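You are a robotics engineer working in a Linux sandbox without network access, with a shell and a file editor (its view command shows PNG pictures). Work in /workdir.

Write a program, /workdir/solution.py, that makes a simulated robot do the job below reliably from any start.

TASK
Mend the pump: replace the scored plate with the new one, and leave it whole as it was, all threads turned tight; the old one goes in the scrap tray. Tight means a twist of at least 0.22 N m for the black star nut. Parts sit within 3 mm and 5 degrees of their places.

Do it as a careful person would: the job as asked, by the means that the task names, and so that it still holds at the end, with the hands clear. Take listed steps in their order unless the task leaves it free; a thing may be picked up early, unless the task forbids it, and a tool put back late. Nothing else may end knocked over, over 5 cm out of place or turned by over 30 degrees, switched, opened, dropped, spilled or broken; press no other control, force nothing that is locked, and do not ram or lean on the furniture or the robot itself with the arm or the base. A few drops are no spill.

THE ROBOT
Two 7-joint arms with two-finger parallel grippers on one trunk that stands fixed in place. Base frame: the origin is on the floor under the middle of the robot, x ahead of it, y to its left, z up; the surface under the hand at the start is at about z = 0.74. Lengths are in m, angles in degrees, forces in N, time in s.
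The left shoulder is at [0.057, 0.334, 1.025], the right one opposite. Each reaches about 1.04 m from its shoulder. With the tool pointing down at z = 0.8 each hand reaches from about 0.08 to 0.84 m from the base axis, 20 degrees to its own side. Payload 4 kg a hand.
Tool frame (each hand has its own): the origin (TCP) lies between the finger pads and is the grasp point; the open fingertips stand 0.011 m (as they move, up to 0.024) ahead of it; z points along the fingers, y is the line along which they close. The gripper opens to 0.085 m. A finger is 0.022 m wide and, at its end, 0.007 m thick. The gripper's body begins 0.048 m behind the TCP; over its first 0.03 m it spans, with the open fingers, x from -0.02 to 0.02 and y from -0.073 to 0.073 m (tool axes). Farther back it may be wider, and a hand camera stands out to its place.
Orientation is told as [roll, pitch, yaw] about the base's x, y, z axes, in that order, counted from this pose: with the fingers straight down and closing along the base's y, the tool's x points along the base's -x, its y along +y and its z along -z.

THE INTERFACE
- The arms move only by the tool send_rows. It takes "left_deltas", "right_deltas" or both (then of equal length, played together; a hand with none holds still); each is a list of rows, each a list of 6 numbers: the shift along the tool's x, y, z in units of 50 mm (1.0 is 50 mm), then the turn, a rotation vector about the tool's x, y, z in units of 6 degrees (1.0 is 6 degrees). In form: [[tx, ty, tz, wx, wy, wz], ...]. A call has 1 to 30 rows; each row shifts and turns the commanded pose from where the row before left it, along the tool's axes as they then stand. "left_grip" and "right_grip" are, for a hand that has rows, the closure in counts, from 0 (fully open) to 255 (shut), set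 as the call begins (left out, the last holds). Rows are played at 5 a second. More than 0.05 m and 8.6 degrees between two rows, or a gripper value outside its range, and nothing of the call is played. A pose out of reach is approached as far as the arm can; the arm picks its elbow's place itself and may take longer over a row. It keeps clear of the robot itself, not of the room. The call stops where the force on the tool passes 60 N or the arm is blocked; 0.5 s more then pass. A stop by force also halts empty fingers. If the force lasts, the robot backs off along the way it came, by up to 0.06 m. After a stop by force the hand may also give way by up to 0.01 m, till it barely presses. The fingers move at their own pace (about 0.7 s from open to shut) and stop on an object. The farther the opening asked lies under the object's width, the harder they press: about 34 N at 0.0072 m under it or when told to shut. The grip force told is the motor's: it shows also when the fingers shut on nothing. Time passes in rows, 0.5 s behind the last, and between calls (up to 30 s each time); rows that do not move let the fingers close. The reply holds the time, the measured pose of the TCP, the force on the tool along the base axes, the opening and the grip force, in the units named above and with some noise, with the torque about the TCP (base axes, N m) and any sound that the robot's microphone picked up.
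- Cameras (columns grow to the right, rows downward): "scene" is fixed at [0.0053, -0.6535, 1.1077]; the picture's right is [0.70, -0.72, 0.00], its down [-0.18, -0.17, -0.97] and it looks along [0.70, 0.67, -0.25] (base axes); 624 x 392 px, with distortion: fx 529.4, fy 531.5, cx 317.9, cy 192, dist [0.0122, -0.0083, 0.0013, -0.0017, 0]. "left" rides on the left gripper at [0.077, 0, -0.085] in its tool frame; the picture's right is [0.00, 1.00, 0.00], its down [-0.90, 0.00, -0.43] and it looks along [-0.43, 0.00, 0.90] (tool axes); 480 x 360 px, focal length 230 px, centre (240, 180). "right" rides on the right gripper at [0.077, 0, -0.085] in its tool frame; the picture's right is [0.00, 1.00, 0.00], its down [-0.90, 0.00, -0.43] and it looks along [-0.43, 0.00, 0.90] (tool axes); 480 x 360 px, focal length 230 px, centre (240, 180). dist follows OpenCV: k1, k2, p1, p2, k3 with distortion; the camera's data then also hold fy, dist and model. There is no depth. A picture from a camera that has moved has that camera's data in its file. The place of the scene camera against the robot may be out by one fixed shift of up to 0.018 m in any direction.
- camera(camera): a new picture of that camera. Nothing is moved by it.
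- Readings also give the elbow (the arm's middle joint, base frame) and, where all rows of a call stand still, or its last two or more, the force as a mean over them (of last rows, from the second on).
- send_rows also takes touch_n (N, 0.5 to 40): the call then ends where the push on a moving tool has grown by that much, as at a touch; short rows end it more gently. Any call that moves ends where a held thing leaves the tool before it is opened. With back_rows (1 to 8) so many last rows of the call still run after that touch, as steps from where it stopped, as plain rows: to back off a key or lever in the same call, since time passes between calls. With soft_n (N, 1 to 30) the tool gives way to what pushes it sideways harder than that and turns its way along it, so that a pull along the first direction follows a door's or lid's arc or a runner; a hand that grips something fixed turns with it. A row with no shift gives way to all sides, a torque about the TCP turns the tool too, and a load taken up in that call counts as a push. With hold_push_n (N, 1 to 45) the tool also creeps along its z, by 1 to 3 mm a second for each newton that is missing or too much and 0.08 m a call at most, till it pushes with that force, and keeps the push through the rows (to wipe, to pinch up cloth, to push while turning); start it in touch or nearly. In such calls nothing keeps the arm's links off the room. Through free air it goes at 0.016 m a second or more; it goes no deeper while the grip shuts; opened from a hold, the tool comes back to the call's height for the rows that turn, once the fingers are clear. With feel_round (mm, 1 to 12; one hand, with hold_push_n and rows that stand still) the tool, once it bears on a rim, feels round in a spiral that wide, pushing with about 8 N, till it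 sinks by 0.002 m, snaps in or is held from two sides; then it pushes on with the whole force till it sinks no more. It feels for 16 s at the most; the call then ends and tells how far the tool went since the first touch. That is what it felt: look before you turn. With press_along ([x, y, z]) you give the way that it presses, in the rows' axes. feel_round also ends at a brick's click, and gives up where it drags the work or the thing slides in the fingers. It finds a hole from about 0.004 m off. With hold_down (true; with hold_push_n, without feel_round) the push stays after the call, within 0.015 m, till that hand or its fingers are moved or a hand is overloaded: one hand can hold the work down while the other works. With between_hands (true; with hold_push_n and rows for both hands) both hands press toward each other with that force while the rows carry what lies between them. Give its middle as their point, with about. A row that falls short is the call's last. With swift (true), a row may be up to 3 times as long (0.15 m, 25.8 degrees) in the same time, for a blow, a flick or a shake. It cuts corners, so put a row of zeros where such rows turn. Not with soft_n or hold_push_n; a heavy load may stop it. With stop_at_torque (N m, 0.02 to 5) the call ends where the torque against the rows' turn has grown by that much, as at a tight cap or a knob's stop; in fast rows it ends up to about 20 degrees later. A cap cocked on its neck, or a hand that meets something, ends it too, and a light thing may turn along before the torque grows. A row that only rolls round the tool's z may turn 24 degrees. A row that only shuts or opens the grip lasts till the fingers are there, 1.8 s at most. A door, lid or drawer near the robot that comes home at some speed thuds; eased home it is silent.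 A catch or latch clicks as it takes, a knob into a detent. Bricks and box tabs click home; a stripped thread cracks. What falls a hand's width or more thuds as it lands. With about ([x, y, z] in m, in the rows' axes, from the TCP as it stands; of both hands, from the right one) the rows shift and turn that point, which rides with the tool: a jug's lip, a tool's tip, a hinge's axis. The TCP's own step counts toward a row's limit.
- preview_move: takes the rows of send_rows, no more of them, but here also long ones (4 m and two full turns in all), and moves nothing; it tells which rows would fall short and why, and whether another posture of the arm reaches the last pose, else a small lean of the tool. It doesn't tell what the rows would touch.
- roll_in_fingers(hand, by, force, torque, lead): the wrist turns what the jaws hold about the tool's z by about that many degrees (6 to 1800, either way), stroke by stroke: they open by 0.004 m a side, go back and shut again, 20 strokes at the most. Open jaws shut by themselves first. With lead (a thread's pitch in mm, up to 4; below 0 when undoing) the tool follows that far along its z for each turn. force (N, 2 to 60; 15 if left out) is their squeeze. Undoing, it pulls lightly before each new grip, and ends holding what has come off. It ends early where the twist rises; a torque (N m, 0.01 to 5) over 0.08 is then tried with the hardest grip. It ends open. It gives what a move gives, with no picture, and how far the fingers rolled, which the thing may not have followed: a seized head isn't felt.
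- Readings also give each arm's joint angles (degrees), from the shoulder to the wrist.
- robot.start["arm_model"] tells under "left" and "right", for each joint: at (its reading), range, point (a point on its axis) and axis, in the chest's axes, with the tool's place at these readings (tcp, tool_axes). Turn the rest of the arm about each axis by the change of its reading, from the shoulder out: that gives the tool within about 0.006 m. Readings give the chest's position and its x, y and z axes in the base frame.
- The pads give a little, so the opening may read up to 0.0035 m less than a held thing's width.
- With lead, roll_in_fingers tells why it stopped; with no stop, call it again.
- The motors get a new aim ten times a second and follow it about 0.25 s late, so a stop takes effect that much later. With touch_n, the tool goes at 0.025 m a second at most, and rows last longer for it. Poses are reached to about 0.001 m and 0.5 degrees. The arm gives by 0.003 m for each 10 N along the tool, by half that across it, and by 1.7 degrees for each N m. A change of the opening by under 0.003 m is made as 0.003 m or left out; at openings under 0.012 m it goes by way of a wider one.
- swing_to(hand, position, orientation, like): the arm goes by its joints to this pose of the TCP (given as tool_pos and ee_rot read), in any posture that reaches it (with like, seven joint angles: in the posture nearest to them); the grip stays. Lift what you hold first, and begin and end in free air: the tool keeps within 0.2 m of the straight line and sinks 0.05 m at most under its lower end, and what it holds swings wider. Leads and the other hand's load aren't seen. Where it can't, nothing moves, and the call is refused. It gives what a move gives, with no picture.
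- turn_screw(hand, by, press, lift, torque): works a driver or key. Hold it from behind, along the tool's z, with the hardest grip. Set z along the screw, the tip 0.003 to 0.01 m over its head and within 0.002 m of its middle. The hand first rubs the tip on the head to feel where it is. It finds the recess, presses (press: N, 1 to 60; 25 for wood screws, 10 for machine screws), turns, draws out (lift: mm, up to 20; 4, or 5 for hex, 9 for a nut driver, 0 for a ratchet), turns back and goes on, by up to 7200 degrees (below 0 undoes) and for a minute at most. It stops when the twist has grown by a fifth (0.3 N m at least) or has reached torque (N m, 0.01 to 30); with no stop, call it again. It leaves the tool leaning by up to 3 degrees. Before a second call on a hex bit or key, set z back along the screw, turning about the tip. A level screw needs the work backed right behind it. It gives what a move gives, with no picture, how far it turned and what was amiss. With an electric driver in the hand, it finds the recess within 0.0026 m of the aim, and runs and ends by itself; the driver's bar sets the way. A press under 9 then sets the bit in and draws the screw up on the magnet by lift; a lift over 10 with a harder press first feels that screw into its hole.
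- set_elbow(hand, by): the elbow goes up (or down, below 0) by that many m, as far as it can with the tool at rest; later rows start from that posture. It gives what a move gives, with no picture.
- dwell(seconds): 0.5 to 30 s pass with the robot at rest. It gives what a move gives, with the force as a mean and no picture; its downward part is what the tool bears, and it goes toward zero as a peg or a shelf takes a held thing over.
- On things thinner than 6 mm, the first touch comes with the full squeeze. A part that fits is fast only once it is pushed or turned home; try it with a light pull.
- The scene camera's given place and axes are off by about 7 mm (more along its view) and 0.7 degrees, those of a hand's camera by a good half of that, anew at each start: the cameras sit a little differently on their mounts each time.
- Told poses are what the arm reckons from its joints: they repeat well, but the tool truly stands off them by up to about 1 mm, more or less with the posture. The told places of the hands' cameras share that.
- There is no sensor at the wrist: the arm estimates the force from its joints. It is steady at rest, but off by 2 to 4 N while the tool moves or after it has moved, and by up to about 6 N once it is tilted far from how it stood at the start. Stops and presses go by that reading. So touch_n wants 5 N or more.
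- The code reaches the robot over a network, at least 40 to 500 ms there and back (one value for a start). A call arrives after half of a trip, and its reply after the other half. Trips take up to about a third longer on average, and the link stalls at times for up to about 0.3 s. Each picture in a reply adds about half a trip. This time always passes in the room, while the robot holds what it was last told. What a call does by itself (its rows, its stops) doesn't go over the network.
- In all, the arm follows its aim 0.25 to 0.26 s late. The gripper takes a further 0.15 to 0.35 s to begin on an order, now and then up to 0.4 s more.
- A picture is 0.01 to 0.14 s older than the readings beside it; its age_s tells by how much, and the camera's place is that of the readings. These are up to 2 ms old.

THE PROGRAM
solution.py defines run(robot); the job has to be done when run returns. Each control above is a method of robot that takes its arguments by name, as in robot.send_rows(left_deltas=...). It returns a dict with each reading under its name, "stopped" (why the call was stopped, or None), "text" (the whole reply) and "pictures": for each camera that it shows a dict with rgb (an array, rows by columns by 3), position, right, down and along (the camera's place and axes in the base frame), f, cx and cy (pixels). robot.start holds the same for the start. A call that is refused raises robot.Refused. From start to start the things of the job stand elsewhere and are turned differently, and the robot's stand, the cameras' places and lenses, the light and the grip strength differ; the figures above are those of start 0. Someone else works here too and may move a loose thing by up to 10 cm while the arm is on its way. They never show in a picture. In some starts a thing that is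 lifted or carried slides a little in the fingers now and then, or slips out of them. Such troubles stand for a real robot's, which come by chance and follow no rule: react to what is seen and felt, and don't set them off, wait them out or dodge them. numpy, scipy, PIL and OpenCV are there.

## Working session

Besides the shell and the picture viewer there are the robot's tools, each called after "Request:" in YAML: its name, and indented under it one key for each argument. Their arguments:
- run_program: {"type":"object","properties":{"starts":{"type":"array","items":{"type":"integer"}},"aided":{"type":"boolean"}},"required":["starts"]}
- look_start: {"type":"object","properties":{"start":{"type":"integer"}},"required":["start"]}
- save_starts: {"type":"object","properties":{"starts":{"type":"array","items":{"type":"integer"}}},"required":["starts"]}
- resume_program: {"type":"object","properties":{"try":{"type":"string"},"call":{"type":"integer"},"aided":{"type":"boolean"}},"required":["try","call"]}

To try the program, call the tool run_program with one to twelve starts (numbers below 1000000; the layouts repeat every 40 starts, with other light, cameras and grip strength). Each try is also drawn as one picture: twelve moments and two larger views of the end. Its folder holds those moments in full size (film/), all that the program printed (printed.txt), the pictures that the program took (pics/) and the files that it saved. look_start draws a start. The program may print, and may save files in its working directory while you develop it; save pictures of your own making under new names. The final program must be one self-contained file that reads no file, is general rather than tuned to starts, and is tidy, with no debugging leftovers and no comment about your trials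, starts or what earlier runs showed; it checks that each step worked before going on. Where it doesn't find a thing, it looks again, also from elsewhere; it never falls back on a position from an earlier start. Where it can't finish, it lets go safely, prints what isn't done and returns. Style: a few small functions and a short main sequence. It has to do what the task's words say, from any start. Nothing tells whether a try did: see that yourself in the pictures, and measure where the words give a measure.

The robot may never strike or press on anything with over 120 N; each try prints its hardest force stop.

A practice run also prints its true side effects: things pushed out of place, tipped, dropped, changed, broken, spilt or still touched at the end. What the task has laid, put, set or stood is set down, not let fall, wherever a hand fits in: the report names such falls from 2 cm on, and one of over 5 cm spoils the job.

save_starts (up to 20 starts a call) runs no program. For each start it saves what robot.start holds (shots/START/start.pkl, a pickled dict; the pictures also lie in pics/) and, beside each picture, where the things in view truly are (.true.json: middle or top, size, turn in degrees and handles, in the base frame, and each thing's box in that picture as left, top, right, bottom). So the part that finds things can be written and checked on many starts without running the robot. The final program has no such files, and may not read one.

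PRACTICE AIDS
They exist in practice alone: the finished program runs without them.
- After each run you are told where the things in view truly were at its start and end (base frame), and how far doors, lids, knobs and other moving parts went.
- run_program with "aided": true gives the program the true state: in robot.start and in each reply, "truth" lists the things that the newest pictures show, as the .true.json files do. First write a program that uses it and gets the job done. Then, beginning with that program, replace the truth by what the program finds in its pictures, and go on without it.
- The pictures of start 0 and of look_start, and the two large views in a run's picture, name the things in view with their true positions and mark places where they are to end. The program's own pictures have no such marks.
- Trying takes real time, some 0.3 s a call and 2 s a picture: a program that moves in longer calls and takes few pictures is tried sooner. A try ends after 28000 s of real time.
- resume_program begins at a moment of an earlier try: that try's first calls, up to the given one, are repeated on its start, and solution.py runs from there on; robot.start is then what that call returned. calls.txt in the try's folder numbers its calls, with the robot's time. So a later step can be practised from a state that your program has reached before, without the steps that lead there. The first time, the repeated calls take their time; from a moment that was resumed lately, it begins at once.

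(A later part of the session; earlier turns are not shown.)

Request:
run_program:
  starts: [3026,11,16,27,34,7]
  aided: true

```text
start 3026: the program ran to its end; ended at 2003 s after 702 calls; force stops 0; side effects: none; picture: runs/048_start3026/film.png
truly, at the start (base frame, m): new plate middle [0.533, 0.199, 0.745], turned 49.0 degrees; blue rotor middle [0.64, 0.037, 0.834], turned -90.0 degrees; blue rotor middle [0.64, 0.003, 0.834], turned -45.0 degrees; steel rotor housing middle [0.64, 0.02, 0.834], turned -90.0 degrees; clear pump cover middle [0.64, 0.02, 0.849], turned -90.0 degrees; black star nut middle [0.64, 0.07, 0.863], turned -90.0 degrees; black star nut middle [0.64, -0.03, 0.863], turned -90.0 degrees; scored plate middle [0.64, 0.02, 0.82], turned -90.0 degrees; pump scrap top [0.756, -0.242, 0.744], turned -130.0 degrees; batter pump leaflet middle [0.797, 0.122, 0.873], turned -88.0 degrees
truly, at the end (base frame, m): new plate middle [0.533, 0.199, 0.745], turned 49.0 degrees; blue rotor middle [0.64, 0.037, 0.834], turned -90.0 degrees; blue rotor middle [0.64, 0.003, 0.834], turned -45.0 degrees; steel rotor housing middle [0.64, 0.02, 0.834], turned -90.0 degrees; clear pump cover middle [0.64, 0.02, 0.849], turned -90.0 degrees; black star nut middle [0.64, 0.07, 0.863], turned -90.0 degrees; black star nut middle [0.64, -0.03, 0.868], turned -143.0 degrees; scored plate middle [0.64, 0.02, 0.82], turned -90.0 degrees; pump scrap top [0.756, -0.242, 0.744], turned -130.0 degrees; scrap tray middle [0.756, -0.242, 0.755], turned -130.0 degrees
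Looking for the star nut again: injected.

start 11: the program ran to its end; ended at 1698 s after 642 calls; force stops 0; side effects: none; picture: runs/048_start11/film.png
truly, at the start (base frame, m): new plate middle [0.644, 0.202, 0.745], turned -160.0 degrees; blue rotor middle [0.64, 0.037, 0.834], turned -90.0 degrees; blue rotor middle [0.64, 0.003, 0.834], turned -45.0 degrees; steel rotor housing middle [0.64, 0.02, 0.834], turned -90.0 degrees; clear pump cover middle [0.64, 0.02, 0.849], turned -90.0 degrees; black star nut middle [0.64, 0.07, 0.863], turned -90.0 degrees; black star nut middle [0.64, -0.03, 0.863], turned -90.0 degrees; scored plate middle [0.64, 0.02, 0.82], turned -90.0 degrees; pump scrap top [0.793, -0.243, 0.744], turned -99.0 degrees; scrap tray middle [0.793, -0.243, 0.755], turned -99.0 degrees
truly, at the end (base frame, m): new plate middle [0.644, 0.202, 0.745], turned -160.0 degrees; blue rotor middle [0.64, 0.037, 0.834], turned -90.0 degrees; blue rotor middle [0.64, 0.003, 0.834], turned -45.0 degrees; steel rotor housing middle [0.64, 0.02, 0.834], turned -90.0 degrees; clear pump cover middle [0.64, 0.02, 0.849], turned -90.0 degrees; black star nut middle [0.64, 0.07, 0.868], turned -144.0 degrees; black star nut middle [0.64, -0.03, 0.863], turned -90.0 degrees; scored plate middle [0.64, 0.02, 0.82], turned -90.0 degrees; pump scrap top [0.793, -0.243, 0.744], turned -99.0 degrees
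Looking for the star nut again: injected.

start 16: the program ran to its end; ended at 2015 s after 675 calls; force stops 0; side effects: none; picture: runs/048_start16/film.png
truly, at the start (base frame, m): new plate middle [0.644, 0.113, 0.745], turned 37.0 degrees; blue rotor middle [0.64, -0.013, 0.834], turned -90.0 degrees; blue rotor middle [0.64, -0.047, 0.834], turned -45.0 degrees; steel rotor housing middle [0.64, -0.03, 0.834], turned -90.0 degrees; clear pump cover middle [0.64, -0.03, 0.849], turned -90.0 degrees; black star nut middle [0.64, 0.02, 0.863], turned -90.0 degrees; black star nut middle [0.64, -0.08, 0.863], turned -90.0 degrees; scored plate middle [0.64, -0.03, 0.82], turned -90.0 degrees; pump scrap top [0.579, -0.315, 0.744], turned -74.0 degrees; scrap tray middle [0.579, -0.315, 0.755], turned -74.0 degrees
truly, at the end (base frame, m): new plate middle [0.644, 0.113, 0.745], turned 37.0 degrees; steel rotor housing middle [0.64, -0.03, 0.834], turned -90.0 degrees; clear pump cover middle [0.64, -0.03, 0.849], turned -90.0 degrees; black star nut middle [0.64, -0.08, 0.868], turned 100.0 degrees; scored plate middle [0.64, -0.03, 0.82], turned -90.0 degrees; pump scrap top [0.579, -0.315, 0.744], turned -74.0 degrees; scrap tray middle [0.579, -0.315, 0.755], turned -74.0 degrees
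Looking for the star nut again: it slipped out of the fingers.
Looking for the star nut again: injected.

start 27: the program ran to its end; ended at 1741 s after 634 calls; force stops 0; side effects: none; picture: runs/048_start27/film.png
truly, at the start (base frame, m): new plate middle [0.585, 0.173, 0.745], turned -119.0 degrees; blue rotor middle [0.64, -0.013, 0.834], turned -90.0 degrees; blue rotor middle [0.64, -0.047, 0.834], turned -45.0 degrees; steel rotor housing middle [0.64, -0.03, 0.834], turned -90.0 degrees; clear pump cover middle [0.64, -0.03, 0.849], turned -90.0 degrees; black star nut middle [0.64, 0.02, 0.863], turned -90.0 degrees; black star nut middle [0.64, -0.08, 0.863], turned -90.0 degrees; scored plate middle [0.64, -0.03, 0.82], turned -90.0 degrees; pump scrap top [0.668, -0.333, 0.744], turned -79.0 degrees; scrap tray middle [0.668, -0.333, 0.755], turned -79.0 degrees
truly, at the end (base frame, m): new plate middle [0.585, 0.173, 0.745], turned -119.0 degrees; blue rotor middle [0.64, -0.013, 0.834], turned -90.0 degrees; steel rotor housing middle [0.64, -0.03, 0.834], turned -90.0 degrees; clear pump cover middle [0.64, -0.03, 0.849], turned -90.0 degrees; black star nut middle [0.64, 0.02, 0.863], turned -90.0 degrees; black star nut middle [0.64, -0.08, 0.868], turned 100.0 degrees; scored plate middle [0.64, -0.03, 0.82], turned -90.0 degrees; pump scrap top [0.668, -0.333, 0.744], turned -79.0 degrees; scrap tray middle [0.668, -0.333, 0.755], turned -79.0 degrees
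Looking for the star nut again: it slipped out of the fingers.
Looking for the star nut again: injected.

start 34: the program ran to its end; ended at 1770 s after 633 calls; force stops 0; side effects: none; picture: runs/048_start34/film.png
truly, at the start (base frame, m): new plate middle [0.618, 0.231, 0.745], turned 72.0 degrees; blue rotor middle [0.69, -0.013, 0.834], turned -90.0 degrees; blue rotor middle [0.69, -0.047, 0.834], turned -45.0 degrees; steel rotor housing middle [0.69, -0.03, 0.834], turned -90.0 degrees; clear pump cover middle [0.69, -0.03, 0.849], turned -90.0 degrees; black star nut middle [0.69, 0.02, 0.863], turned -90.0 degrees; black star nut middle [0.69, -0.08, 0.863], turned -90.0 degrees; scored plate middle [0.69, -0.03, 0.82], turned -90.0 degrees; pump scrap top [0.721, -0.271, 0.744], turned -101.0 degrees; scrap tray middle [0.721, -0.271, 0.755], turned -101.0 degrees
truly, at the end (base frame, m): new plate middle [0.618, 0.231, 0.745], turned 72.0 degrees; blue rotor middle [0.69, -0.013, 0.834], turned -90.0 degrees; blue rotor middle [0.69, -0.047, 0.834], turned -45.0 degrees; steel rotor housing middle [0.69, -0.03, 0.834], turned -90.0 degrees; clear pump cover middle [0.69, -0.03, 0.849], turned -90.0 degrees; black star nut middle [0.69, 0.02, 0.863], turned -90.0 degrees; black star nut middle [0.69, -0.08, 0.868], turned -81.0 degrees; scored plate middle [0.69, -0.03, 0.82], turned -90.0 degrees; pump scrap top [0.721, -0.271, 0.744], turned -101.0 degrees; scrap tray middle [0.721, -0.271, 0.755], turned -101.0 degrees
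Looking for the star nut again: injected.

start 7: the program ran to its end; ended at 2155 s after 645 calls; force stops 0; side effects: none; picture: runs/048_start7/film.png
truly, at the start (base frame, m): new plate middle [0.523, 0.094, 0.745], turned -127.0 degrees; blue rotor middle [0.64, -0.013, 0.834], turned -90.0 degrees; blue rotor middle [0.64, -0.047, 0.834], turned -45.0 degrees; steel rotor housing middle [0.64, -0.03, 0.834], turned -90.0 degrees; clear pump cover middle [0.64, -0.03, 0.849], turned -90.0 degrees; black star nut middle [0.64, 0.02, 0.863], turned -90.0 degrees; black star nut middle [0.64, -0.08, 0.863], turned -90.0 degrees; scored plate middle [0.64, -0.03, 0.82], turned -90.0 degrees; pump scrap top [0.662, -0.328, 0.744], turned -126.0 degrees; scrap tray middle [0.662, -0.328, 0.755], turned -126.0 degrees
truly, at the end (base frame, m): new plate middle [0.523, 0.094, 0.745], turned -127.0 degrees; steel rotor housing middle [0.64, -0.03, 0.834], turned -90.0 degrees; black star nut middle [0.64, 0.02, 0.863], turned -90.0 degrees; scored plate middle [0.64, -0.03, 0.82], turned -90.0 degrees; pump scrap top [0.662, -0.328, 0.744], turned -126.0 degrees; scrap tray middle [0.662, -0.328, 0.755], turned -126.0 degrees
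Looking for the star nut again: injected.
```

```bash
cd /workdir && for s in 3026 11 16 27 34 7; do echo == $s; grep -a "CAUGHT\|INJECT\|feel_round\|!!\|FORCE" runs/048_start$s/log.txt | sed -e 's/\[ */[/g; s/  */ /g' | cut -c1-170; done
```

```text
== 3026
[395 c111] > start_thread CAUGHT True z878.5 xy[639.3 -30.2] rot[0.6 0.9 12.2] F[-5.9 0.2 0.3] gap33.2 q7 134
[580 c173] * send_rows {'hold_push_n': 10, 'feel_round': 2.5} {'the left tool went since the first touch': [-0.0002, -0.0002, -0.0016]}
[580 c173] INJECT squeezed off
[647 c223] INJECT [0.9 0.5 0. ]
[661 c228] * send_rows {'hold_push_n': 10, 'feel_round': 2.5} {'stopped': 'stopped in row 5 (left hand): it sank and bears again, or is held from two sides; the commanded
[668 c229] * send_rows {'hold_push_n': 10, 'feel_round': 2.5} {'stopped': 'stopped in row 5 (left hand): it sank and bears again, or is held from two sides; the commanded
[685 c230] * send_rows {'hold_push_n': 10, 'feel_round': 2.5} {'the left tool went since the first touch': [-0.0004, 0.0003, 0.0001]}
[702 c231] * send_rows {'hold_push_n': 10, 'feel_round': 2.5} {'the left tool went since the first touch': [0.0018, -0.0009, 0.0]}
[760 c260] * send_rows {'hold_push_n': 10, 'feel_round': 2.5} {'the left tool went since the first touch': [0.0001, 0.0005, 0.0]}
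[766 c261] * send_rows {'hold_push_n': 10, 'feel_round': 2.5} {'stopped': 'stopped in row 5 (left hand): it sank and bears again, or is held from two sides; the commanded
[771 c262] * send_rows {'hold_push_n': 10, 'feel_round': 2.5} {'stopped': 'stopped in row 5 (left hand): it sank and bears again, or is held from two sides; the commanded
[788 c263] * send_rows {'hold_push_n': 10, 'feel_round': 2.5} {'the left tool went since the first touch': [0.0008, -0.0006, -0.0002]}
[842 c295] > start_thread CAUGHT True z879.2 xy[639.1 -30. ] rot[-0.3 -0.4 12.2] F[-4.2 1.2 4.8] gap32.1 q7 130
[1023 c360] > start_thread CAUGHT True z878.6 xy[639.4 -30.2] rot[0.6 1.7 12.1] F[-4.2 -1.1 3.5] gap33.6 q7 135
[1186 c417] INJECT [1.9 -0.7 0. ]
[1199 c422] * send_rows {'hold_push_n': 10, 'feel_round': 2.5} {'stopped': 'stopped in row 5 (left hand): it sank and bears again, or is held from two sides; the commande
[1212 c426] > start_thread CAUGHT True z878.3 xy[639.1 -30.1] rot[0.1 0.7 11.3] F[-3.8 0.7 6.2] gap33.6 q7 135
[1391 c491] > start_thread CAUGHT True z878.4 xy[640. -29.8] rot[0. -0.8 11.6] F[1.8 -1.1 4.3] gap32.1 q7 133
[1554 c548] INJECT [0. -1.5 0. ]
[1568 c553] * send_rows {'hold_push_n': 10, 'feel_round': 2.5} {'stopped': 'stopped in row 5 (left hand): it sank and bears again, or is held from two sides; the commande
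[1580 c557] > start_thread CAUGHT True z878.7 xy[638.6 -30.3] rot[-0.1 -0.3 11.8] F[-7.2 3.1 3.3] gap33.2 q7 134
[1762 c622] > start_thread CAUGHT True z878.3 xy[639.2 -30.1] rot[-0.1 0.9 12.1] F[-2.1 -0.6 6.4] gap33.6 q7 134
[1924 c679] INJECT [-2.9 -0.7 0. ]
[1939 c684] * send_rows {'hold_push_n': 10, 'feel_round': 2.5} {'stopped': 'stopped in row 5 (left hand): it sank and bears again, or is held from two sides; the commande
[1952 c688] > start_thread CAUGHT True z879.0 xy[638.6 -30.1] rot[0.4 0.8 12.1] F[-6.2 1.1 5.7] gap32.1 q7 133
== 11
[362 c105] > start_thread CAUGHT True z879.7 xy[639.7 69.5] rot[0. 0. 12.1] F[1.5 1. 5.3] gap33.5 q7 134
[516 c163] INJECT squeezed off
[575 c213] INJECT [0.5 0.8 0. ]
[592 c221] > start_thread CAUGHT True z880.8 xy[639.5 69.4] rot[-0.1 -0.1 12.6] F[0.5 1.1 6.2] gap33.5 q7 130
[758 c284] > start_thread CAUGHT True z879.6 xy[639.2 69.3] rot[-0.1 0.9 12.9] F[-7. 4.3 0.3] gap33.5 q7 135
[907 c338] INJECT [1.4 1.5 0. ]
[923 c345] > start_thread CAUGHT False z896.1 xy[638.2 67.2] rot[-0.4 0.5 12. ] F[0. 0.2 -0.5] gap32.9 q7 132
[971 c377] > start_thread CAUGHT True z879.9 xy[639.3 69.3] rot[-0.2 0.4 11.1] F[-0.3 2.6 3.5] gap33.5 q7 132
[1137 c440] > start_thread CAUGHT True z880.1 xy[639.1 69.2] rot[0. 0.5 11.8] F[-2.6 4.2 -0.8] gap31.9 q7 134
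[1285 c494] INJECT [-1.1 -1. 0. ]
[1301 c502] > start_thread CAUGHT True z879.9 xy[638.6 69.1] rot[-0.4 0.5 12.5] F[-6.5 -0.3 3.9] gap33.2 q7 131
[1468 c565] > start_thread CAUGHT True z880.1 xy[639.7 69.6] rot[-0.3 -0.2 11.9] F[0.2 0.8 4.9] gap33.5 q7 133
[1616 c619] INJECT [0.2 -3. 0. ]
[1638 c624] * send_rows {'hold_push_n': 10, 'feel_round': 2.5} {'the left tool went since the first touch': [-0.0004, -0.0031, -0.0035]}
[1650 c628] > start_thread CAUGHT True z879.5 xy[640. 69.7] rot[0.2 0. 12. ] F[1.1 0. 6.7] gap31.9 q7 131
== 16
[405 c101] * send_rows {'hold_push_n': 10, 'feel_round': 2.5} {'the right tool went since the first touch': [-0.0004, -0.0019, -0.0031]}
[415 c105] > start_thread CAUGHT True z883.0 xy[641.5 -80.4] rot[-0.1 -0.3 156.5] F[2.2 -0.1 5.5] gap33.2 q7 -41
[552 c141] !! travel Lost('it slipped out of the fingers')
[683 c210] * send_rows {'hold_push_n': 10, 'feel_round': 2.5} {'stopped': 'stopped in row 5 (right hand): it sank and bears again, or is held from two sides; the commande
[683 c210] INJECT squeezed off
[822 c262] INJECT [0.8 0.6 0. ]
[838 c270] > start_thread CAUGHT True z884.1 xy[639.6 -79.8] rot[0. 0.1 155.7] F[1.5 0.9 5.6] gap33.6 q7 -41
[1019 c334] > start_thread CAUGHT True z883.5 xy[639.1 -79.5] rot[0.2 -0.2 162. ] F[-3.9 0.6 0.4] gap32.8 q7 -37
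[1186 c391] INJECT [2. -0.3 0. ]
[1203 c396] * send_rows {'hold_push_n': 10, 'feel_round': 2.5} {'stopped': 'stopped in row 5 (right hand): it sank and bears again, or is held from two sides; the command
[1213 c400] > start_thread CAUGHT True z883.2 xy[638.4 -79.1] rot[-0.2 0. 155.3] F[-0.2 2. 4.6] gap32.4 q7 -39
[1396 c464] > start_thread CAUGHT True z883.8 xy[640.2 -79.6] rot[0.7 0.6 156. ] F[0.5 0.1 7.3] gap33.2 q7 -43
[1561 c520] INJECT [-1.4 0.4 0. ]
[1576 c525] * send_rows {'hold_push_n': 10, 'feel_round': 2.5} {'stopped': 'stopped in row 5 (right hand): it sank and bears again, or is held from two sides; the command
[1586 c529] > start_thread CAUGHT True z881.9 xy[638.3 -79.2] rot[-0.4 0.2 157.3] F[-2.1 2.1 4.5] gap32.4 q7 -41
[1767 c593] > start_thread CAUGHT True z883.5 xy[639.3 -79.8] rot[-0.3 -0.4 156.2] F[-0.7 0.2 4.9] gap32.4 q7 -42
[1931 c649] INJECT [-0.9 -2.9 0. ]
[1947 c654] * send_rows {'hold_push_n': 10, 'feel_round': 2.5} {'stopped': 'stopped in row 5 (right hand): it sank and bears again, or is held from two sides; the command
[1957 c658] > start_thread CAUGHT True z883.3 xy[638.1 -79.2] rot[-1.2 0.6 155.7] F[-1.7 4. 4.7] gap33.2 q7 -42
== 27
[370 c103] > start_thread CAUGHT True z883.7 xy[639.9 -79.9] rot[-0.7 0.4 156.7] F[-1.7 0.8 3.3] gap33.3 q7 -41
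[500 c139] !! travel Lost('it slipped out of the fingers')
[543 c172] INJECT squeezed off
[606 c222] INJECT [-0.9 -0.5 0. ]
[629 c227] * send_rows {'hold_push_n': 10, 'feel_round': 2.5} {'the right tool went since the first touch': [-0.0002, 0.0, -0.0011]}
[639 c231] > start_thread CAUGHT True z881.7 xy[641. -80.2] rot[0. -0.1 152.5] F[2.7 1.8 5.6] gap32.3 q7 -40
[807 c293] > start_thread CAUGHT True z884.1 xy[640.8 -80.4] rot[-0.3 0.1 156.8] F[2.3 0. 2.9] gap33.6 q7 -41
[963 c349] INJECT [1.7 -1.1 0. ]
[983 c354] * send_rows {'hold_push_n': 10, 'feel_round': 2.5} {'stopped': 'stopped in row 5 (right hand): it sank and bears again, or is held from two sides; the commande
[993 c358] > start_thread CAUGHT True z883.5 xy[638.4 -79.2] rot[-0.7 1.5 156.6] F[-3. 1.6 5.2] gap33.3 q7 -42
[1165 c423] > start_thread CAUGHT True z884.0 xy[640.1 -79.9] rot[-0.3 -0.4 156.2] F[-2.4 -1.5 4. ] gap32.3 q7 -34
[1320 c479] INJECT [1.2 0.9 0. ]
[1334 c484] * send_rows {'hold_push_n': 10, 'feel_round': 2.5} {'stopped': 'stopped in row 5 (right hand): it sank and bears again, or is held from two sides; the command
[1343 c488] > start_thread CAUGHT True z884.8 xy[639.9 -79.9] rot[-0.2 0.1 156.2] F[-2.3 -0.6 5.4] gap33.6 q7 -42
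[1498 c552] > start_thread CAUGHT True z884.0 xy[639.6 -80.1] rot[-0.7 -0.9 156. ] F[-7.9 1.6 -1.1] gap32.0 q7 -42
[1654 c608] INJECT [-3. -0.1 0. ]
[1676 c613] * send_rows {'hold_push_n': 10, 'feel_round': 2.5} {'the right tool went since the first touch': [-0.0035, 0.0001, -0.0033]}
[1686 c617] > start_thread CAUGHT True z882.4 xy[637. -78.8] rot[-1.4 -1. 156.1] F[-4.2 2.6 5.8] gap33.6 q7 -41
== 34
[388 c105] > start_thread CAUGHT True z884.6 xy[688.7 -79.4] rot[-0.1 -0.7 156.4] F[-3.8 -0.2 4.4] gap33.5 q7 -42
[556 c166] INJECT squeezed off
[620 c216] INJECT [-0.6 -0.8 0. ]
[635 c224] > start_thread CAUGHT True z884.0 xy[688.8 -79.6] rot[-0.3 -0.6 155.5] F[-3. 0.7 3.7] gap32.4 q7 -42
[812 c289] > start_thread CAUGHT True z884.2 xy[688.6 -79.5] rot[-0.5 -0.1 156.4] F[-2.2 1.1 3.4] gap33.1 q7 -40
[975 c346] INJECT [-0.2 -2. 0. ]
[990 c354] > start_thread CAUGHT True z883.8 xy[689.7 -80. ] rot[-0.1 -1.5 156.5] F[-4.6 0.9 -1.9] gap32.8 q7 -41
[1166 c419] > start_thread CAUGHT True z884.8 xy[689.2 -79.8] rot[0. 0. 156.1] F[-3.3 0.2 5.3] gap32.4 q7 -40
[1329 c476] INJECT [0.4 1.4 0. ]
[1344 c484] > start_thread CAUGHT True z885.5 xy[689.2 -79.9] rot[-0.3 0. 156.4] F[-1.1 3.2 3.7] gap33.5 q7 -40
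[1522 c549] > start_thread CAUGHT True z884.7 xy[689.3 -80. ] rot[0.3 0.3 156.4] F[-1. 1. 6.6] gap32.0 q7 -40
[1686 c606] INJECT [-1. 2.8 0. ]
[1701 c611] * send_rows {'hold_push_n': 10, 'feel_round': 2.5} {'stopped': 'stopped in row 5 (right hand): it sank and bears again, or is held from two sides; the command
[1710 c615] > start_thread CAUGHT True z884.3 xy[688.7 -79.4] rot[0.2 -0.1 156.7] F[-2.4 1.6 4. ] gap33.1 q7 -40
== 7
[407 c101] * send_rows {'hold_push_n': 10, 'feel_round': 2.5} {'the right tool went since the first touch': [0.0001, 0.0001, -0.0008]}
[425 c102] * send_rows {'hold_push_n': 10, 'feel_round': 2.5} {'the right tool went since the first touch': [0.0, 0.0001, -0.0012]}
[435 c106] > start_thread CAUGHT True z882.3 xy[640.8 -79.6] rot[-0.4 -0.8 152.5] F[0.9 1.7 5.1] gap33.3 q7 -45
[618 c166] * send_rows {'hold_push_n': 10, 'feel_round': 2.5} {'stopped': 'stopped in row 5 (right hand): it sank and bears again, or is held from two sides; the commande
[635 c167] * send_rows {'hold_push_n': 10, 'feel_round': 2.5} {'the right tool went since the first touch': [-0.0001, 0.0, -0.001]}
[652 c168] * send_rows {'hold_push_n': 10, 'feel_round': 2.5} {'the right tool went since the first touch': [-0.0001, 0.0, -0.0006]}
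[652 c168] INJECT squeezed off
[727 c218] INJECT [0.8 -0.6 0. ]
[746 c223] * send_rows {'hold_push_n': 10, 'feel_round': 2.5} {'stopped': 'stopped in row 5 (right hand): it sank and bears again, or is held from two sides; the commande
[763 c224] * send_rows {'hold_push_n': 10, 'feel_round': 2.5} {'the right tool went since the first touch': [-0.0002, 0.0001, -0.0008]}
[770 c225] * send_rows {'hold_push_n': 10, 'feel_round': 2.5} {'stopped': 'stopped in row 5 (right hand): it sank and bears again, or is held from two sides; the commande
[787 c226] * send_rows {'hold_push_n': 10, 'feel_round': 2.5} {'the right tool went since the first touch': [0.0, 0.0001, -0.0007]}
[798 c230] > start_thread CAUGHT True z882.4 xy[638.5 -78.8] rot[-0.6 -0.7 151.8] F[-1.6 3.3 4.5] gap32.5 q7 -46
[989 c290] * send_rows {'hold_push_n': 10, 'feel_round': 2.5} {'the right tool went since the first touch': [0.0007, 0.0, -0.0003]}
[996 c291] * send_rows {'hold_push_n': 10, 'feel_round': 2.5} {'stopped': 'stopped in row 5 (right hand): it sank and bears again, or is held from two sides; the commande
[1013 c292] * send_rows {'hold_push_n': 10, 'feel_round': 2.5} {'the right tool went since the first touch': [0.0014, 0.0, -0.0018]}
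[1024 c296] > start_thread CAUGHT True z885.5 xy[640.3 -79.4] rot[0.2 0.2 156.2] F[0. 2.6 4.6] gap33.6 q7 -42
[1175 c352] INJECT [-2. 0.1 0. ]
[1188 c357] * send_rows {'hold_push_n': 10, 'feel_round': 2.5} {'stopped': 'stopped in row 5 (right hand): it sank and bears again, or is held from two sides; the command
[1194 c358] * send_rows {'hold_push_n': 10, 'feel_round': 2.5} {'stopped': 'stopped in row 5 (right hand): it sank and bears again, or is held from two sides; the command
[1212 c359] * send_rows {'hold_push_n': 10, 'feel_round': 2.5} {'the right tool went since the first touch': [0.0, -0.0001, -0.0008]}
[1222 c363] > start_thread CAUGHT True z883.7 xy[638.5 -78.8] rot[-0.9 0.2 153.8] F[-0.5 5. 4.9] gap32.5 q7 -44
[1413 c423] * send_rows {'hold_push_n': 10, 'feel_round': 2.5} {'the right tool went since the first touch': [-0.0001, 0.0001, -0.0015]}
[1424 c427] > start_thread CAUGHT True z884.3 xy[644.7 -81.4] rot[0.8 -1.4 153.9] F[3.7 -4. 5.8] gap32.9 q7 -44
[1592 c483] INJECT [1.3 0.7 0. ]
[1605 c488] * send_rows {'hold_push_n': 10, 'feel_round': 2.5} {'stopped': 'stopped in row 5 (right hand): it sank and bears again, or is held from two sides; the command
[1623 c489] * send_rows {'hold_push_n': 10, 'feel_round': 2.5} {'the right tool went since the first touch': [-0.0002, 0.0, -0.0012]}
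[1640 c490] * send_rows {'hold_push_n': 10, 'feel_round': 2.5} {'the right tool went since the first touch': [0.0001, 0.0, -0.0007]}
[1650 c494] > start_thread CAUGHT True z883.2 xy[641. -79.9] rot[-0.4 -0.8 162.7] F[-1.2 -0.6 3.4] gap32.9 q7 -36
[1835 c556] * send_rows {'hold_push_n': 10, 'feel_round': 2.5} {'stopped': 'stopped in row 5 (right hand): it sank and bears again, or is held from two sides; the command
[1852 c557] * send_rows {'hold_push_n': 10, 'feel_round': 2.5} {'the right tool went since the first touch': [0.0001, 0.0, -0.0009]}
[1858 c558] * send_rows {'hold_push_n': 10, 'feel_round': 2.5} {'stopped': 'stopped in row 5 (right hand): it sank and bears again, or is held from two sides; the command
[1876 c559] * send_rows {'hold_push_n': 10, 'feel_round': 2.5} {'the right tool went since the first touch': [0.0001, 0.0, -0.001]}
[1886 c563] > start_thread CAUGHT True z883.7 xy[640.9 -80.1] rot[-0.8 0.1 151.7] F[3.9 2.1 4.3] gap32.9 q7 -44
[2054 c618] INJECT [-1.9 2.3 0. ]
[2070 c623] * send_rows {'hold_push_n': 10, 'feel_round': 2.5} {'stopped': 'stopped in row 5 (right hand): it sank and bears again, or is held from two sides; the command
[2088 c624] * send_rows {'hold_push_n': 10, 'feel_round': 2.5} {'the right tool went since the first touch': [0.0, 0.0001, -0.0015]}
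[2098 c628] > start_thread CAUGHT True z882.5 xy[640.1 -79.3] rot[0.6 -0.6 154.8] F[-1.6 0.5 1.2] gap33.3 q7 -43
```

```bash
cd /workdir && for s in 7 3026 34; do echo == $s; grep -a "look_in_hand\|> lower\|feel_round\|start_thread [lr]" runs/048_start$s/log.txt | grep -av "above -" | sed -e 's/\[ */[/g; s/  */ /g; s/stopped in row.*it sank and bears.*went since the first touch/SANK/; s/send_rows {[^}]*}//' | cut -c1-150 | head -64; done
```

```text
== 7
[351 c76] > look_in_hand v12 [1.78, 1.84] gap 31.9 [-0.2 0. -8.5] y-5.6 t0.1
[354 c77] > lower above 0.8 off [-0. -0.1] yaw -0.9 F [0.7 0.7 1.5]
[383 c96] > look_in_hand v15 [1.64, 1.64] gap 32.9 [-1.8 -0. -8.2] y-0.6 t0.2
[390 c100] > lower above 11.7 off [-0.1 -0.6] yaw -0.0 F [1.6 -0.2 1.1]
[407 c101] *  {'the right tool went since the first touch': [0.0001, 0.0001, -0.0008]}
[425 c102] *  {'the right tool went since the first touch': [0.0, 0.0001, -0.0012]}
[425 c102] start_thread right z884.5 xy[641.5 -80.4] rot[-1. 0.1 -63. ] F[9.9 4.5 5.7] gap31.9 q7 86
[570 c141] > look_in_hand v20 [1.85, 1.86] gap 32.9 [0.5 0.1 -9.3] y1.6 t0.2
[573 c142] > lower above 0.4 off [0.2 -0.7] yaw 0.3 F [0.4 0.2 0.5]
[601 c161] > look_in_hand v23 [1.69, 1.65] gap 32.9 [-1. -0. -8.9] y0.5 t0.4
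[608 c165] > lower above 11.6 off [0.6 0.7] yaw -0.0 F [-0.1 0.8 1.9]
[618 c166] *  {'stopped': 'SANK': [0.0, -0.0015, -0.0031], 'stopped in row 5 (right hand)': 'it sank and bears again, or is held from two sides; the c
[635 c167] *  {'the right tool went since the first touch': [-0.0001, 0.0, -0.001]}
[652 c168] *  {'the right tool went since the first touch': [-0.0001, 0.0, -0.0006]}
[695 c198] > look_in_hand v28 [1.7, 1.73] gap 32.9 [-0.7 0. -9.1] y0.1 t0.7
[698 c199] > lower above 0.6 off [0. -0.7] yaw 0.0 F [0.6 -0.5 1.5]
[727 c218] > look_in_hand v31 [1.75, 1.68] gap 32.9 [-0.6 0. -7.9] y0.2 t0.4
[734 c222] > lower above 11.5 off [-0.7 0.2] yaw -0.2 F [0.5 -1.4 1. ]
[746 c223] *  {'stopped': 'SANK': [0.0028, -0.0022, -0.0029], 'stopped in row 5 (right hand)': 'it sank and bears again, or is held from two sides; th
[763 c224] *  {'the right tool went since the first touch': [-0.0002, 0.0001, -0.0008]}
[770 c225] *  {'stopped': 'SANK': [0.0, 0.0, -0.0002], 'stopped in row 5 (right hand)': 'it sank and bears again, or is held from two sides; the comma
[787 c226] *  {'the right tool went since the first touch': [0.0, 0.0001, -0.0007]}
[787 c226] start_thread right z884.2 xy[641.5 -80.6] rot[0.4 0.5 -64.6] F[-4.1 -1.2 6. ] gap31.9 q7 83
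[934 c265] > look_in_hand v36 [1.79, 1.78] gap 33.6 [0.6 -0. -8. ] y-1.2 t0.4
[937 c266] > lower above 1.0 off [0.5 -0.1] yaw -0.3 F [0.5 -0.1 1. ]
[965 c285] > look_in_hand v39 [1.73, 1.73] gap 33.6 [-0.5 -0. -9.6] y0.2 t0.4
[971 c289] > lower above 11.0 off [0.7 -0.7] yaw -0.1 F [1.1 -0.7 1.2]
[989 c290] *  {'the right tool went since the first touch': [0.0007, 0.0, -0.0003]}
[996 c291] *  {'stopped': 'SANK': [-0.001, -0.0007, 0.0002], 'stopped in row 5 (right hand)': 'it sank and bears again, or is held from two sides; the
[1013 c292] *  {'the right tool went since the first touch': [0.0014, 0.0, -0.0018]}
[1013 c292] start_thread right z885.6 xy[642. -80.8] rot[0.1 0.9 -59.5] F[-1.5 3.3 8.2] gap33.6 q7 90
[1144 c332] > look_in_hand v44 [1.8, 1.77] gap 31.9 [0.9 0.1 -8.5] y5.9 t0.4
[1147 c333] > lower above 0.9 off [0.5 0.6] yaw 1.0 F [0.8 -0.8 2.5]
[1175 c352] > look_in_hand v47 [1.67, 1.66] gap 32.9 [-0.8 0. -9.3] y-0.1 t0.4
[1182 c356] > lower above 11.2 off [0.3 -0.1] yaw 0.1 F [0.2 0.2 0.7]
[1188 c357] *  {'stopped': 'SANK': [-0.0005, -0.0009, -0.0026], 'stopped in row 5 (right hand)': 'it sank and bears again, or is held from two sides; 
[1194 c358] *  {'stopped': 'SANK': [-0.0003, 0.0, -0.0005], 'stopped in row 5 (right hand)': 'it sank and bears again, or is held from two sides; the 
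[1212 c359] *  {'the right tool went since the first touch': [0.0, -0.0001, -0.0008]}
[1212 c359] start_thread right z885.8 xy[641.7 -81. ] rot[0.4 0.9 -63.5] F[-3.3 0.5 6.1] gap32.5 q7 85
[1357 c398] > look_in_hand v52 [1.86, 1.86] gap 33.6 [0.2 0.1 -9.4] y0.7 t0.3
[1360 c399] > lower above 0.7 off [-0.5 -0.4] yaw 0.3 F [-0.2 -1.9 0.6]
[1389 c418] > look_in_hand v55 [1.69, 1.71] gap 33.6 [-0.3 -0. -9.2] y0.1 t0.5
[1396 c422] > lower above 9.1 off [1.3 -0.9] yaw -0.1 F [-0.1 -1.6 0.8]
[1413 c423] *  {'the right tool went since the first touch': [-0.0001, 0.0001, -0.0015]}
[1413 c423] start_thread right z885.7 xy[641.3 -80.2] rot[-0.2 -0.2 -62.7] F[6.4 -3.8 8. ] gap33.6 q7 86
[1560 c463] > look_in_hand v60 [1.6, 1.6] gap 32.5 [-0.3 0. -9.1] y-3.4 t0.4
[1564 c464] > lower above 0.8 off [0.3 0.1] yaw -0.5 F [0.5 -0.7 1.1]
[1592 c483] > look_in_hand v63 [1.68, 1.66] gap 31.9 [-0.8 0. -8.8] y-5.9 t0.3
[1599 c487] > lower above 11.9 off [0.5 -0.3] yaw -0.3 F [-0.5 -2.1 0.7]
[1605 c488] *  {'stopped': 'SANK': [0.0015, 0.0001, -0.0027], 'stopped in row 5 (right hand)': 'it sank and bears again, or is held from two sides; th
[1623 c489] *  {'the right tool went since the first touch': [-0.0002, 0.0, -0.0012]}
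[1640 c490] *  {'the right tool went since the first touch': [0.0001, 0.0, -0.0007]}
[1640 c490] start_thread right z885.1 xy[641.5 -80.6] rot[0.2 0.2 -54.3] F[-2.2 -3. 8.3] gap31.9 q7 94
[1788 c531] > look_in_hand v68 [1.86, 1.86] gap 32.5 [0.9 -0. -9.5] y3.1 t0.1
[1791 c532] > lower above 0.8 off [-0.2 -0.2] yaw 0.7 F [0.5 0.3 -0.2]
[1820 c551] > look_in_hand v71 [1.74, 1.75] gap 32.9 [-0.3 -0. -10. ] y0.7 t0.4
[1826 c555] > lower above 11.6 off [0.2 -0.1] yaw -0.3 F [0.2 -0.1 1.3]
[1835 c556] *  {'stopped': 'SANK': [0.001, -0.0008, -0.003], 'stopped in row 5 (right hand)': 'it sank and bears again, or is held from two sides; the
[1852 c557] *  {'the right tool went since the first touch': [0.0001, 0.0, -0.0009]}
[1858 c558] *  {'stopped': 'SANK': [-0.0002, -0.0001, -0.0003], 'stopped in row 5 (right hand)': 'it sank and bears again, or is held from two sides; 
[1876 c559] *  {'the right tool went since the first touch': [0.0001, 0.0, -0.001]}
[1876 c559] start_thread right z885.5 xy[641.2 -80.2] rot[0.3 1.6 -65.6] F[1.7 -0.3 10.9] gap31.9 q7 86
[2022 c598] > look_in_hand v76 [1.84, 1.84] gap 33.6 [-0.1 0. -8.1] y-0.3 t0.4
[2026 c599] > lower above 0.9 off [0.3 0.1] yaw -0.4 F [0.7 0.2 0.9]
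== 3026
[348 c83] > look_in_hand v13 [1.75, 1.73] gap 32.1 [-0.4 -0.1 -7.5] y5.3 t0.2
[351 c84] > lower above 0.4 off [-0.2 0. ] yaw 1.0 F [-0.7 0.8 0.2]
[377 c103] > look_in_hand v16 [1.67, 1.67] gap 32.8 [-0.2 -0. -8.9] y0.0 t0.7
[383 c107] > lower above 7.2 off [0. -0.6] yaw 0.2 F [-1.4 0.2 0.4]
[383 c107] start_thread left z885.7 xy[640.3 -29.5] rot[-0.3 0.6 60.2] F[-1.4 0.2 0.4] gap32.8 q7 90
[527 c148] > look_in_hand v21 [1.88, 1.88] gap 33.6 [-0.1 -0.1 -9.1] y-0.4 t0.9
[530 c149] > lower above 0.3 off [0.4 -0.4] yaw 0.0 F [-1.3 0.3 0.5]
[556 c168] > look_in_hand v24 [1.74, 1.71] gap 33.6 [-0.6 -0.1 -9.8] y-0.3 t0.9
[562 c172] > lower above 7.3 off [0.7 -0.1] yaw 0.1 F [-0.6 0.6 -0.7]
[580 c173] *  {'the left tool went since the first touch': [-0.0002, -0.0002, -0.0016]}
[618 c203] > look_in_hand v29 [1.79, 1.79] gap 33.6 [-1.3 -0. -7.9] y0.2 t1.0
[621 c204] > lower above 0.2 off [0.1 -0.3] yaw -0.1 F [-0.4 1.1 0.2]
[647 c223] > look_in_hand v32 [1.72, 1.75] gap 33.6 [-0.3 -0. -10.3] y-0.4 t0.8
[653 c227] > lower above 7.5 off [0.5 -0.4] yaw 0.0 F [1.2 0.3 -3.6]
[661 c228] *  {'stopped': 'SANK': [0.0011, -0.0003, 0.0002], 'stopped in row 5 (left hand)': 'it sank and bears again, or is held from two sides; the 
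[668 c229] *  {'stopped': 'SANK': [-0.0011, 0.0003, 0.0001], 'stopped in row 5 (left hand)': 'it sank and bears again, or is held from two sides; the 
[685 c230] *  {'the left tool went since the first touch': [-0.0004, 0.0003, 0.0001]}
[702 c231] *  {'the left tool went since the first touch': [0.0018, -0.0009, 0.0]}
[708 c235] > look_in_hand v33 [1.92, 1.92] gap 33.6 [-0. -0. -10.3] y-1.7 t1.5
[737 c255] > look_in_hand v36 [1.78, 1.8] gap 33.6 [-1.7 -0.1 -8. ] y0.1 t0.7
[743 c259] > lower above 7.5 off [-0.2 -0.7] yaw 0.2 F [0.3 0.3 -4.8]
[760 c260] *  {'the left tool went since the first touch': [0.0001, 0.0005, 0.0]}
[766 c261] *  {'stopped': 'SANK': [0.0005, -0.0008, 0.0], 'stopped in row 5 (left hand)': 'it sank and bears again, or is held from two sides; the com
[771 c262] *  {'stopped': 'SANK': [-0.0007, 0.0008, 0.0002], 'stopped in row 5 (left hand)': 'it sank and bears again, or is held from two sides; the 
[788 c263] *  {'the left tool went since the first touch': [0.0008, -0.0006, -0.0002]}
[795 c267] > look_in_hand v37 [1.88, 1.88] gap 33.6 [-1.9 -0.1 -7.8] y-0.1 t1.7
[798 c268] > lower above 0.4 off [0.7 0.1] yaw 0.0 F [-0.6 0.6 -0.6]
[824 c287] > look_in_hand v40 [1.81, 1.8] gap 33.6 [-0.7 -0.1 -10. ] y-0.1 t0.9
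[830 c291] > lower above 7.2 off [-0. -0.6] yaw 0.1 F [2.3 0.9 -0.5]
[830 c291] start_thread left z886.8 xy[640.6 -29.1] rot[0.3 1.1 60.3] F[2.3 0.9 -0.5] gap33.6 q7 85
[976 c332] > look_in_hand v45 [1.78, 1.76] gap 32.3 [-0.1 -0. -7.5] y-2.5 t0.3
[979 c333] > lower above 0.6 off [0.3 -0.4] yaw -0.4 F [-0.1 1. 0. ]
[1005 c352] > look_in_hand v48 [1.68, 1.68] gap 32.8 [-0.9 -0.1 -8.7] y-0.1 t0.9
[1011 c356] > lower above 7.0 off [0.3 0.1] yaw 0.1 F [-1.1 0.5 1. ]
[1011 c356] start_thread left z885.3 xy[640.9 -28.2] rot[-0.5 0.8 60.2] F[-1.1 0.5 1. ] gap32.3 q7 92
[1157 c397] > look_in_hand v53 [1.8, 1.8] gap 32.3 [0.3 -0. -9. ] y2.9 t0.6
[1160 c398] > lower above 0.5 off [-0.3 -0.4] yaw 0.4 F [0.3 1.3 0.1]
[1186 c417] > look_in_hand v56 [1.78, 1.73] gap 32.8 [-0.9 -0. -9.1] y0.3 t0.1
[1192 c421] > lower above 9.8 off [-0.3 0.3] yaw -0.0 F [-0.5 0.8 1.1]
[1199 c422] *  {'stopped': 'SANK': [0.0023, -0.0012, -0.0033], 'stopped in row 5 (left hand)': 'it sank and bears again, or is held from two sides; th
[1199 c422] start_thread left z885.3 xy[640.7 -28.6] rot[0.2 0.2 59.4] F[0.2 0.4 0.4] gap32.3 q7 91
[1344 c463] > look_in_hand v61 [1.88, 1.88] gap 33.6 [-0.4 -0.1 -9.3] y-0.2 t1.0
[1347 c464] > lower above 0.1 off [-0.2 0.4] yaw -0.1 F [0.1 1.1 0. ]
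[1373 c483] > look_in_hand v64 [1.7, 1.68] gap 33.6 [-0.7 -0. -8.9] y0.6 t1.1
[1379 c487] > lower above 7.0 off [0.2 -0.5] yaw -0.2 F [1.4 1.2 -1.4]
[1379 c487] start_thread left z885.5 xy[640.8 -29. ] rot[-0.1 1. 59.2] F[1.4 1.2 -1.4] gap33.6 q7 90
[1525 c528] > look_in_hand v69 [1.85, 1.85] gap 32.3 [-0.6 0.1 -8.3] y-3.6 t0.6
[1528 c529] > lower above 0.3 off [-0.2 -1. ] yaw -0.3 F [0.1 0.1 -0.7]
[1554 c548] > look_in_hand v72 [1.73, 1.7] gap 32.8 [-0.6 -0.1 -9.4] y0.2 t0.3
[1560 c552] > lower above 10.0 off [0.6 -0.7] yaw 0.0 F [-0.8 0.3 0.1]
[1568 c553] *  {'stopped': 'SANK': [-0.0004, -0.0023, -0.003], 'stopped in row 5 (left hand)': 'it sank and bears again, or is held from two sides; th
[1568 c553] start_thread left z885.7 xy[640.1 -29.9] rot[-0.2 0. 60. ] F[-0.9 -0.2 -0.1] gap32.3 q7 90
[1715 c594] > look_in_hand v77 [1.86, 1.85] gap 32.3 [-0.2 -0.1 -8.3] y3.7 t0.9
[1718 c595] > lower above 0.1 off [0.2 -0.7] yaw 0.6 F [-0.2 0.1 -0.5]
[1744 c614] > look_in_hand v80 [1.59, 1.59] gap 32.8 [-1. -0. -8.5] y0.3 t0.9
[1750 c618] > lower above 6.9 off [0.4 -0.4] yaw 0.2 F [-0.5 0.5 0.7]
[1750 c618] start_thread left z885.0 xy[641.1 -28.7] rot[-0.1 0.8 59.9] F[-0.5 0.5 0.7] gap32.3 q7 90
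[1896 c659] > look_in_hand v85 [1.79, 1.77] gap 33.6 [-0.6 -0.1 -7.8] y0.0 t1.1
[1898 c660] > lower above 0.4 off [-0.5 -0.3] yaw 0.3 F [0. 1.5 -0.9]
[1924 c679] > look_in_hand v88 [1.77, 1.73] gap 33.6 [-1.1 0. -9.4] y-0.1 t1.3
[1930 c683] > lower above 9.6 off [0.9 0.2] yaw 0.1 F [0.1 0.9 0.2]
[1939 c684] *  {'stopped': 'SANK': [-0.0039, -0.0008, -0.0032], 'stopped in row 5 (left hand)': 'it sank and bears again, or is held from two sides; t
[1939 c684] start_thread left z885.4 xy[641.1 -28.4] rot[-0.1 1.4 60.1] F[-0.3 1.2 1.4] gap33.6 q7 89
== 34
[345 c77] > look_in_hand v12 [1.66, 1.67] gap 32.4 [-0.3 -0.1 -8.7] y-5.0 t1.2
[348 c78] > lower above 0.3 off [0.7 0.2] yaw -0.7 F [0.2 -1.7 2.1]
[373 c97] > look_in_hand v15 [1.76, 1.75] gap 32.8 [-1. -0.1 -9.5] y-0.1 t0.5
[378 c101] > lower above 5.5 off [0.2 0.6] yaw 0.1 F [-1.4 -0.5 1.9]
[378 c101] start_thread right z886.5 xy[690.9 -80.9] rot[-0.4 0.8 -59.7] F[-1.4 -0.5 1.9] gap32.8 q7 95
[522 c142] > look_in_hand v20 [1.62, 1.66] gap 32.8 [-0.2 -0.1 -10.5] y2.5 t0.7
[525 c143] > lower above 0.2 off [0.3 0.2] yaw 0.5 F [0.2 -0.7 1.8]
[550 c162] > look_in_hand v23 [1.76, 1.76] gap 32.8 [-0.7 -0. -8.6] y-0.1 t0.4
[556 c166] > lower above 5.3 off [-0.1 0.4] yaw -0.1 F [-0.3 -0.8 1.2]
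[592 c196] > look_in_hand v28 [1.71, 1.74] gap 32.8 [-1.3 -0.1 -8.8] y-0.3 t0.8
[620 c216] > look_in_hand v31 [1.86, 1.89] gap 32.8 [-1.5 -0.1 -8. ] y0.7 t0.3
[626 c220] > lower above 5.6 off [-0.6 -0.5] yaw -0.1 F [-0.7 -0.3 2. ]
[626 c220] start_thread right z885.2 xy[690.9 -81.5] rot[0. -0.1 -60.7] F[-0.7 -0.3 2. ] gap32.4 q7 95
[768 c261] > look_in_hand v36 [1.78, 1.78] gap 33.5 [-0.9 -0.2 -9.2] y-0.0 t0.4
[771 c262] > lower above 0.1 off [0. -0.1] yaw 0.1 F [-1.1 -0.5 3.1]
[796 c281] > look_in_hand v39 [1.77, 1.79] gap 33.5 [-0.4 -0.1 -9.1] y-0.1 t0.7
[802 c285] > lower above 5.1 off [0.1 0.2] yaw 0.0 F [-0.2 -0.7 1.2]
[802 c285] start_thread right z885.7 xy[690.4 -80.8] rot[0.3 0.9 -59.7] F[-0.2 -0.7 1.2] gap33.5 q7 97
[947 c326] > look_in_hand v44 [1.69, 1.69] gap 32.8 [-0.3 -0. -9.6] y-2.5 t0.2
[950 c327] > lower above 0.2 off [-0.1 0.5] yaw -0.7 F [-1. -0.9 3.1]
[975 c346] > look_in_hand v47 [1.73, 1.73] gap 32.8 [-1.6 -0. -8.1] y-0.1 t0.9
[980 c350] > lower above 5.4 off [-0.8 -0.6] yaw -0.3 F [0. -0.6 3.2]
[980 c350] start_thread right z885.1 xy[690.3 -80.6] rot[0. 0.7 -60.1] F[0. -0.6 3.2] gap32.4 q7 96
[1123 c391] > look_in_hand v52 [1.83, 1.84] gap 32.8 [0.3 0. -10. ] y1.1 t0.4
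[1126 c392] > lower above 0.1 off [0.2 0.1] yaw 0.4 F [-1.5 -0.4 2.3]
[1151 c411] > look_in_hand v55 [1.64, 1.66] gap 32.8 [-1.9 -0. -9.8] y0.2 t0.4
[1156 c415] > lower above 5.1 off [0.1 0.3] yaw -0.3 F [-1.3 -0.6 3.2]
[1156 c415] start_thread right z886.5 xy[691.1 -82. ] rot[0.2 0.3 -60.4] F[-1.3 -0.6 3.2] gap32.8 q7 97
[1300 c456] > look_in_hand v60 [1.79, 1.79] gap 33.5 [0.2 -0.1 -8.8] y0.1 t0.8
[1303 c457] > lower above 0.1 off [0.3 -0. ] yaw -0.1 F [-1.2 -0.5 3.9]
[1329 c476] > look_in_hand v63 [1.77, 1.75] gap 33.5 [-0.7 -0. -9.6] y0.1 t0.7
[1334 c480] > lower above 5.6 off [0.3 1.5] yaw 0.4 F [-0.8 -0.6 1.8]
[1334 c480] start_thread right z886.7 xy[690.3 -81.2] rot[0.1 1. -59.6] F[-0.8 -0.6 1.8] gap33.5 q7 98
[1480 c521] > look_in_hand v68 [1.76, 1.76] gap 32.8 [0.7 -0.1 -8.3] y0.4 t0.4
[1482 c522] > lower above 0.2 off [0.6 0.1] yaw 0.0 F [-1.4 -1. 2.6]
[1507 c541] > look_in_hand v71 [1.63, 1.62] gap 32.8 [-1.7 -0. -9.4] y-0.2 t0.1
[1513 c545] > lower above 5.3 off [0.1 0.5] yaw -0.1 F [-0.6 -0.7 2.7]
[1513 c545] start_thread right z886.3 xy[691. -81.4] rot[-0.2 -0.1 -59.8] F[-0.6 -0.7 2.7] gap32.8 q7 96
[1658 c586] > look_in_hand v76 [1.79, 1.79] gap 33.5 [-0.2 -0.2 -10.9] y-0.3 t0.7
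[1661 c587] > lower above 0.3 off [0.2 -0.2] yaw 0.0 F [-1.3 -0.7 3.1]
[1686 c606] > look_in_hand v79 [1.73, 1.7] gap 33.5 [-0.8 -0. -9. ] y-0.0 t1.1
[1691 c610] > lower above 7.8 off [0.4 -0.4] yaw 0.1 F [-0.2 -0.1 2.8]
[1701 c611] *  {'stopped': 'SANK': [-0.0013, 0.0032, -0.0028], 'stopped in row 5 (right hand)': 'it sank and bears again, or is held from two sides; t
[1701 c611] start_thread right z885.5 xy[690.3 -81. ] rot[0.3 0.8 -59.6] F[0.2 0.1 3.2] gap33.5 q7 97
```

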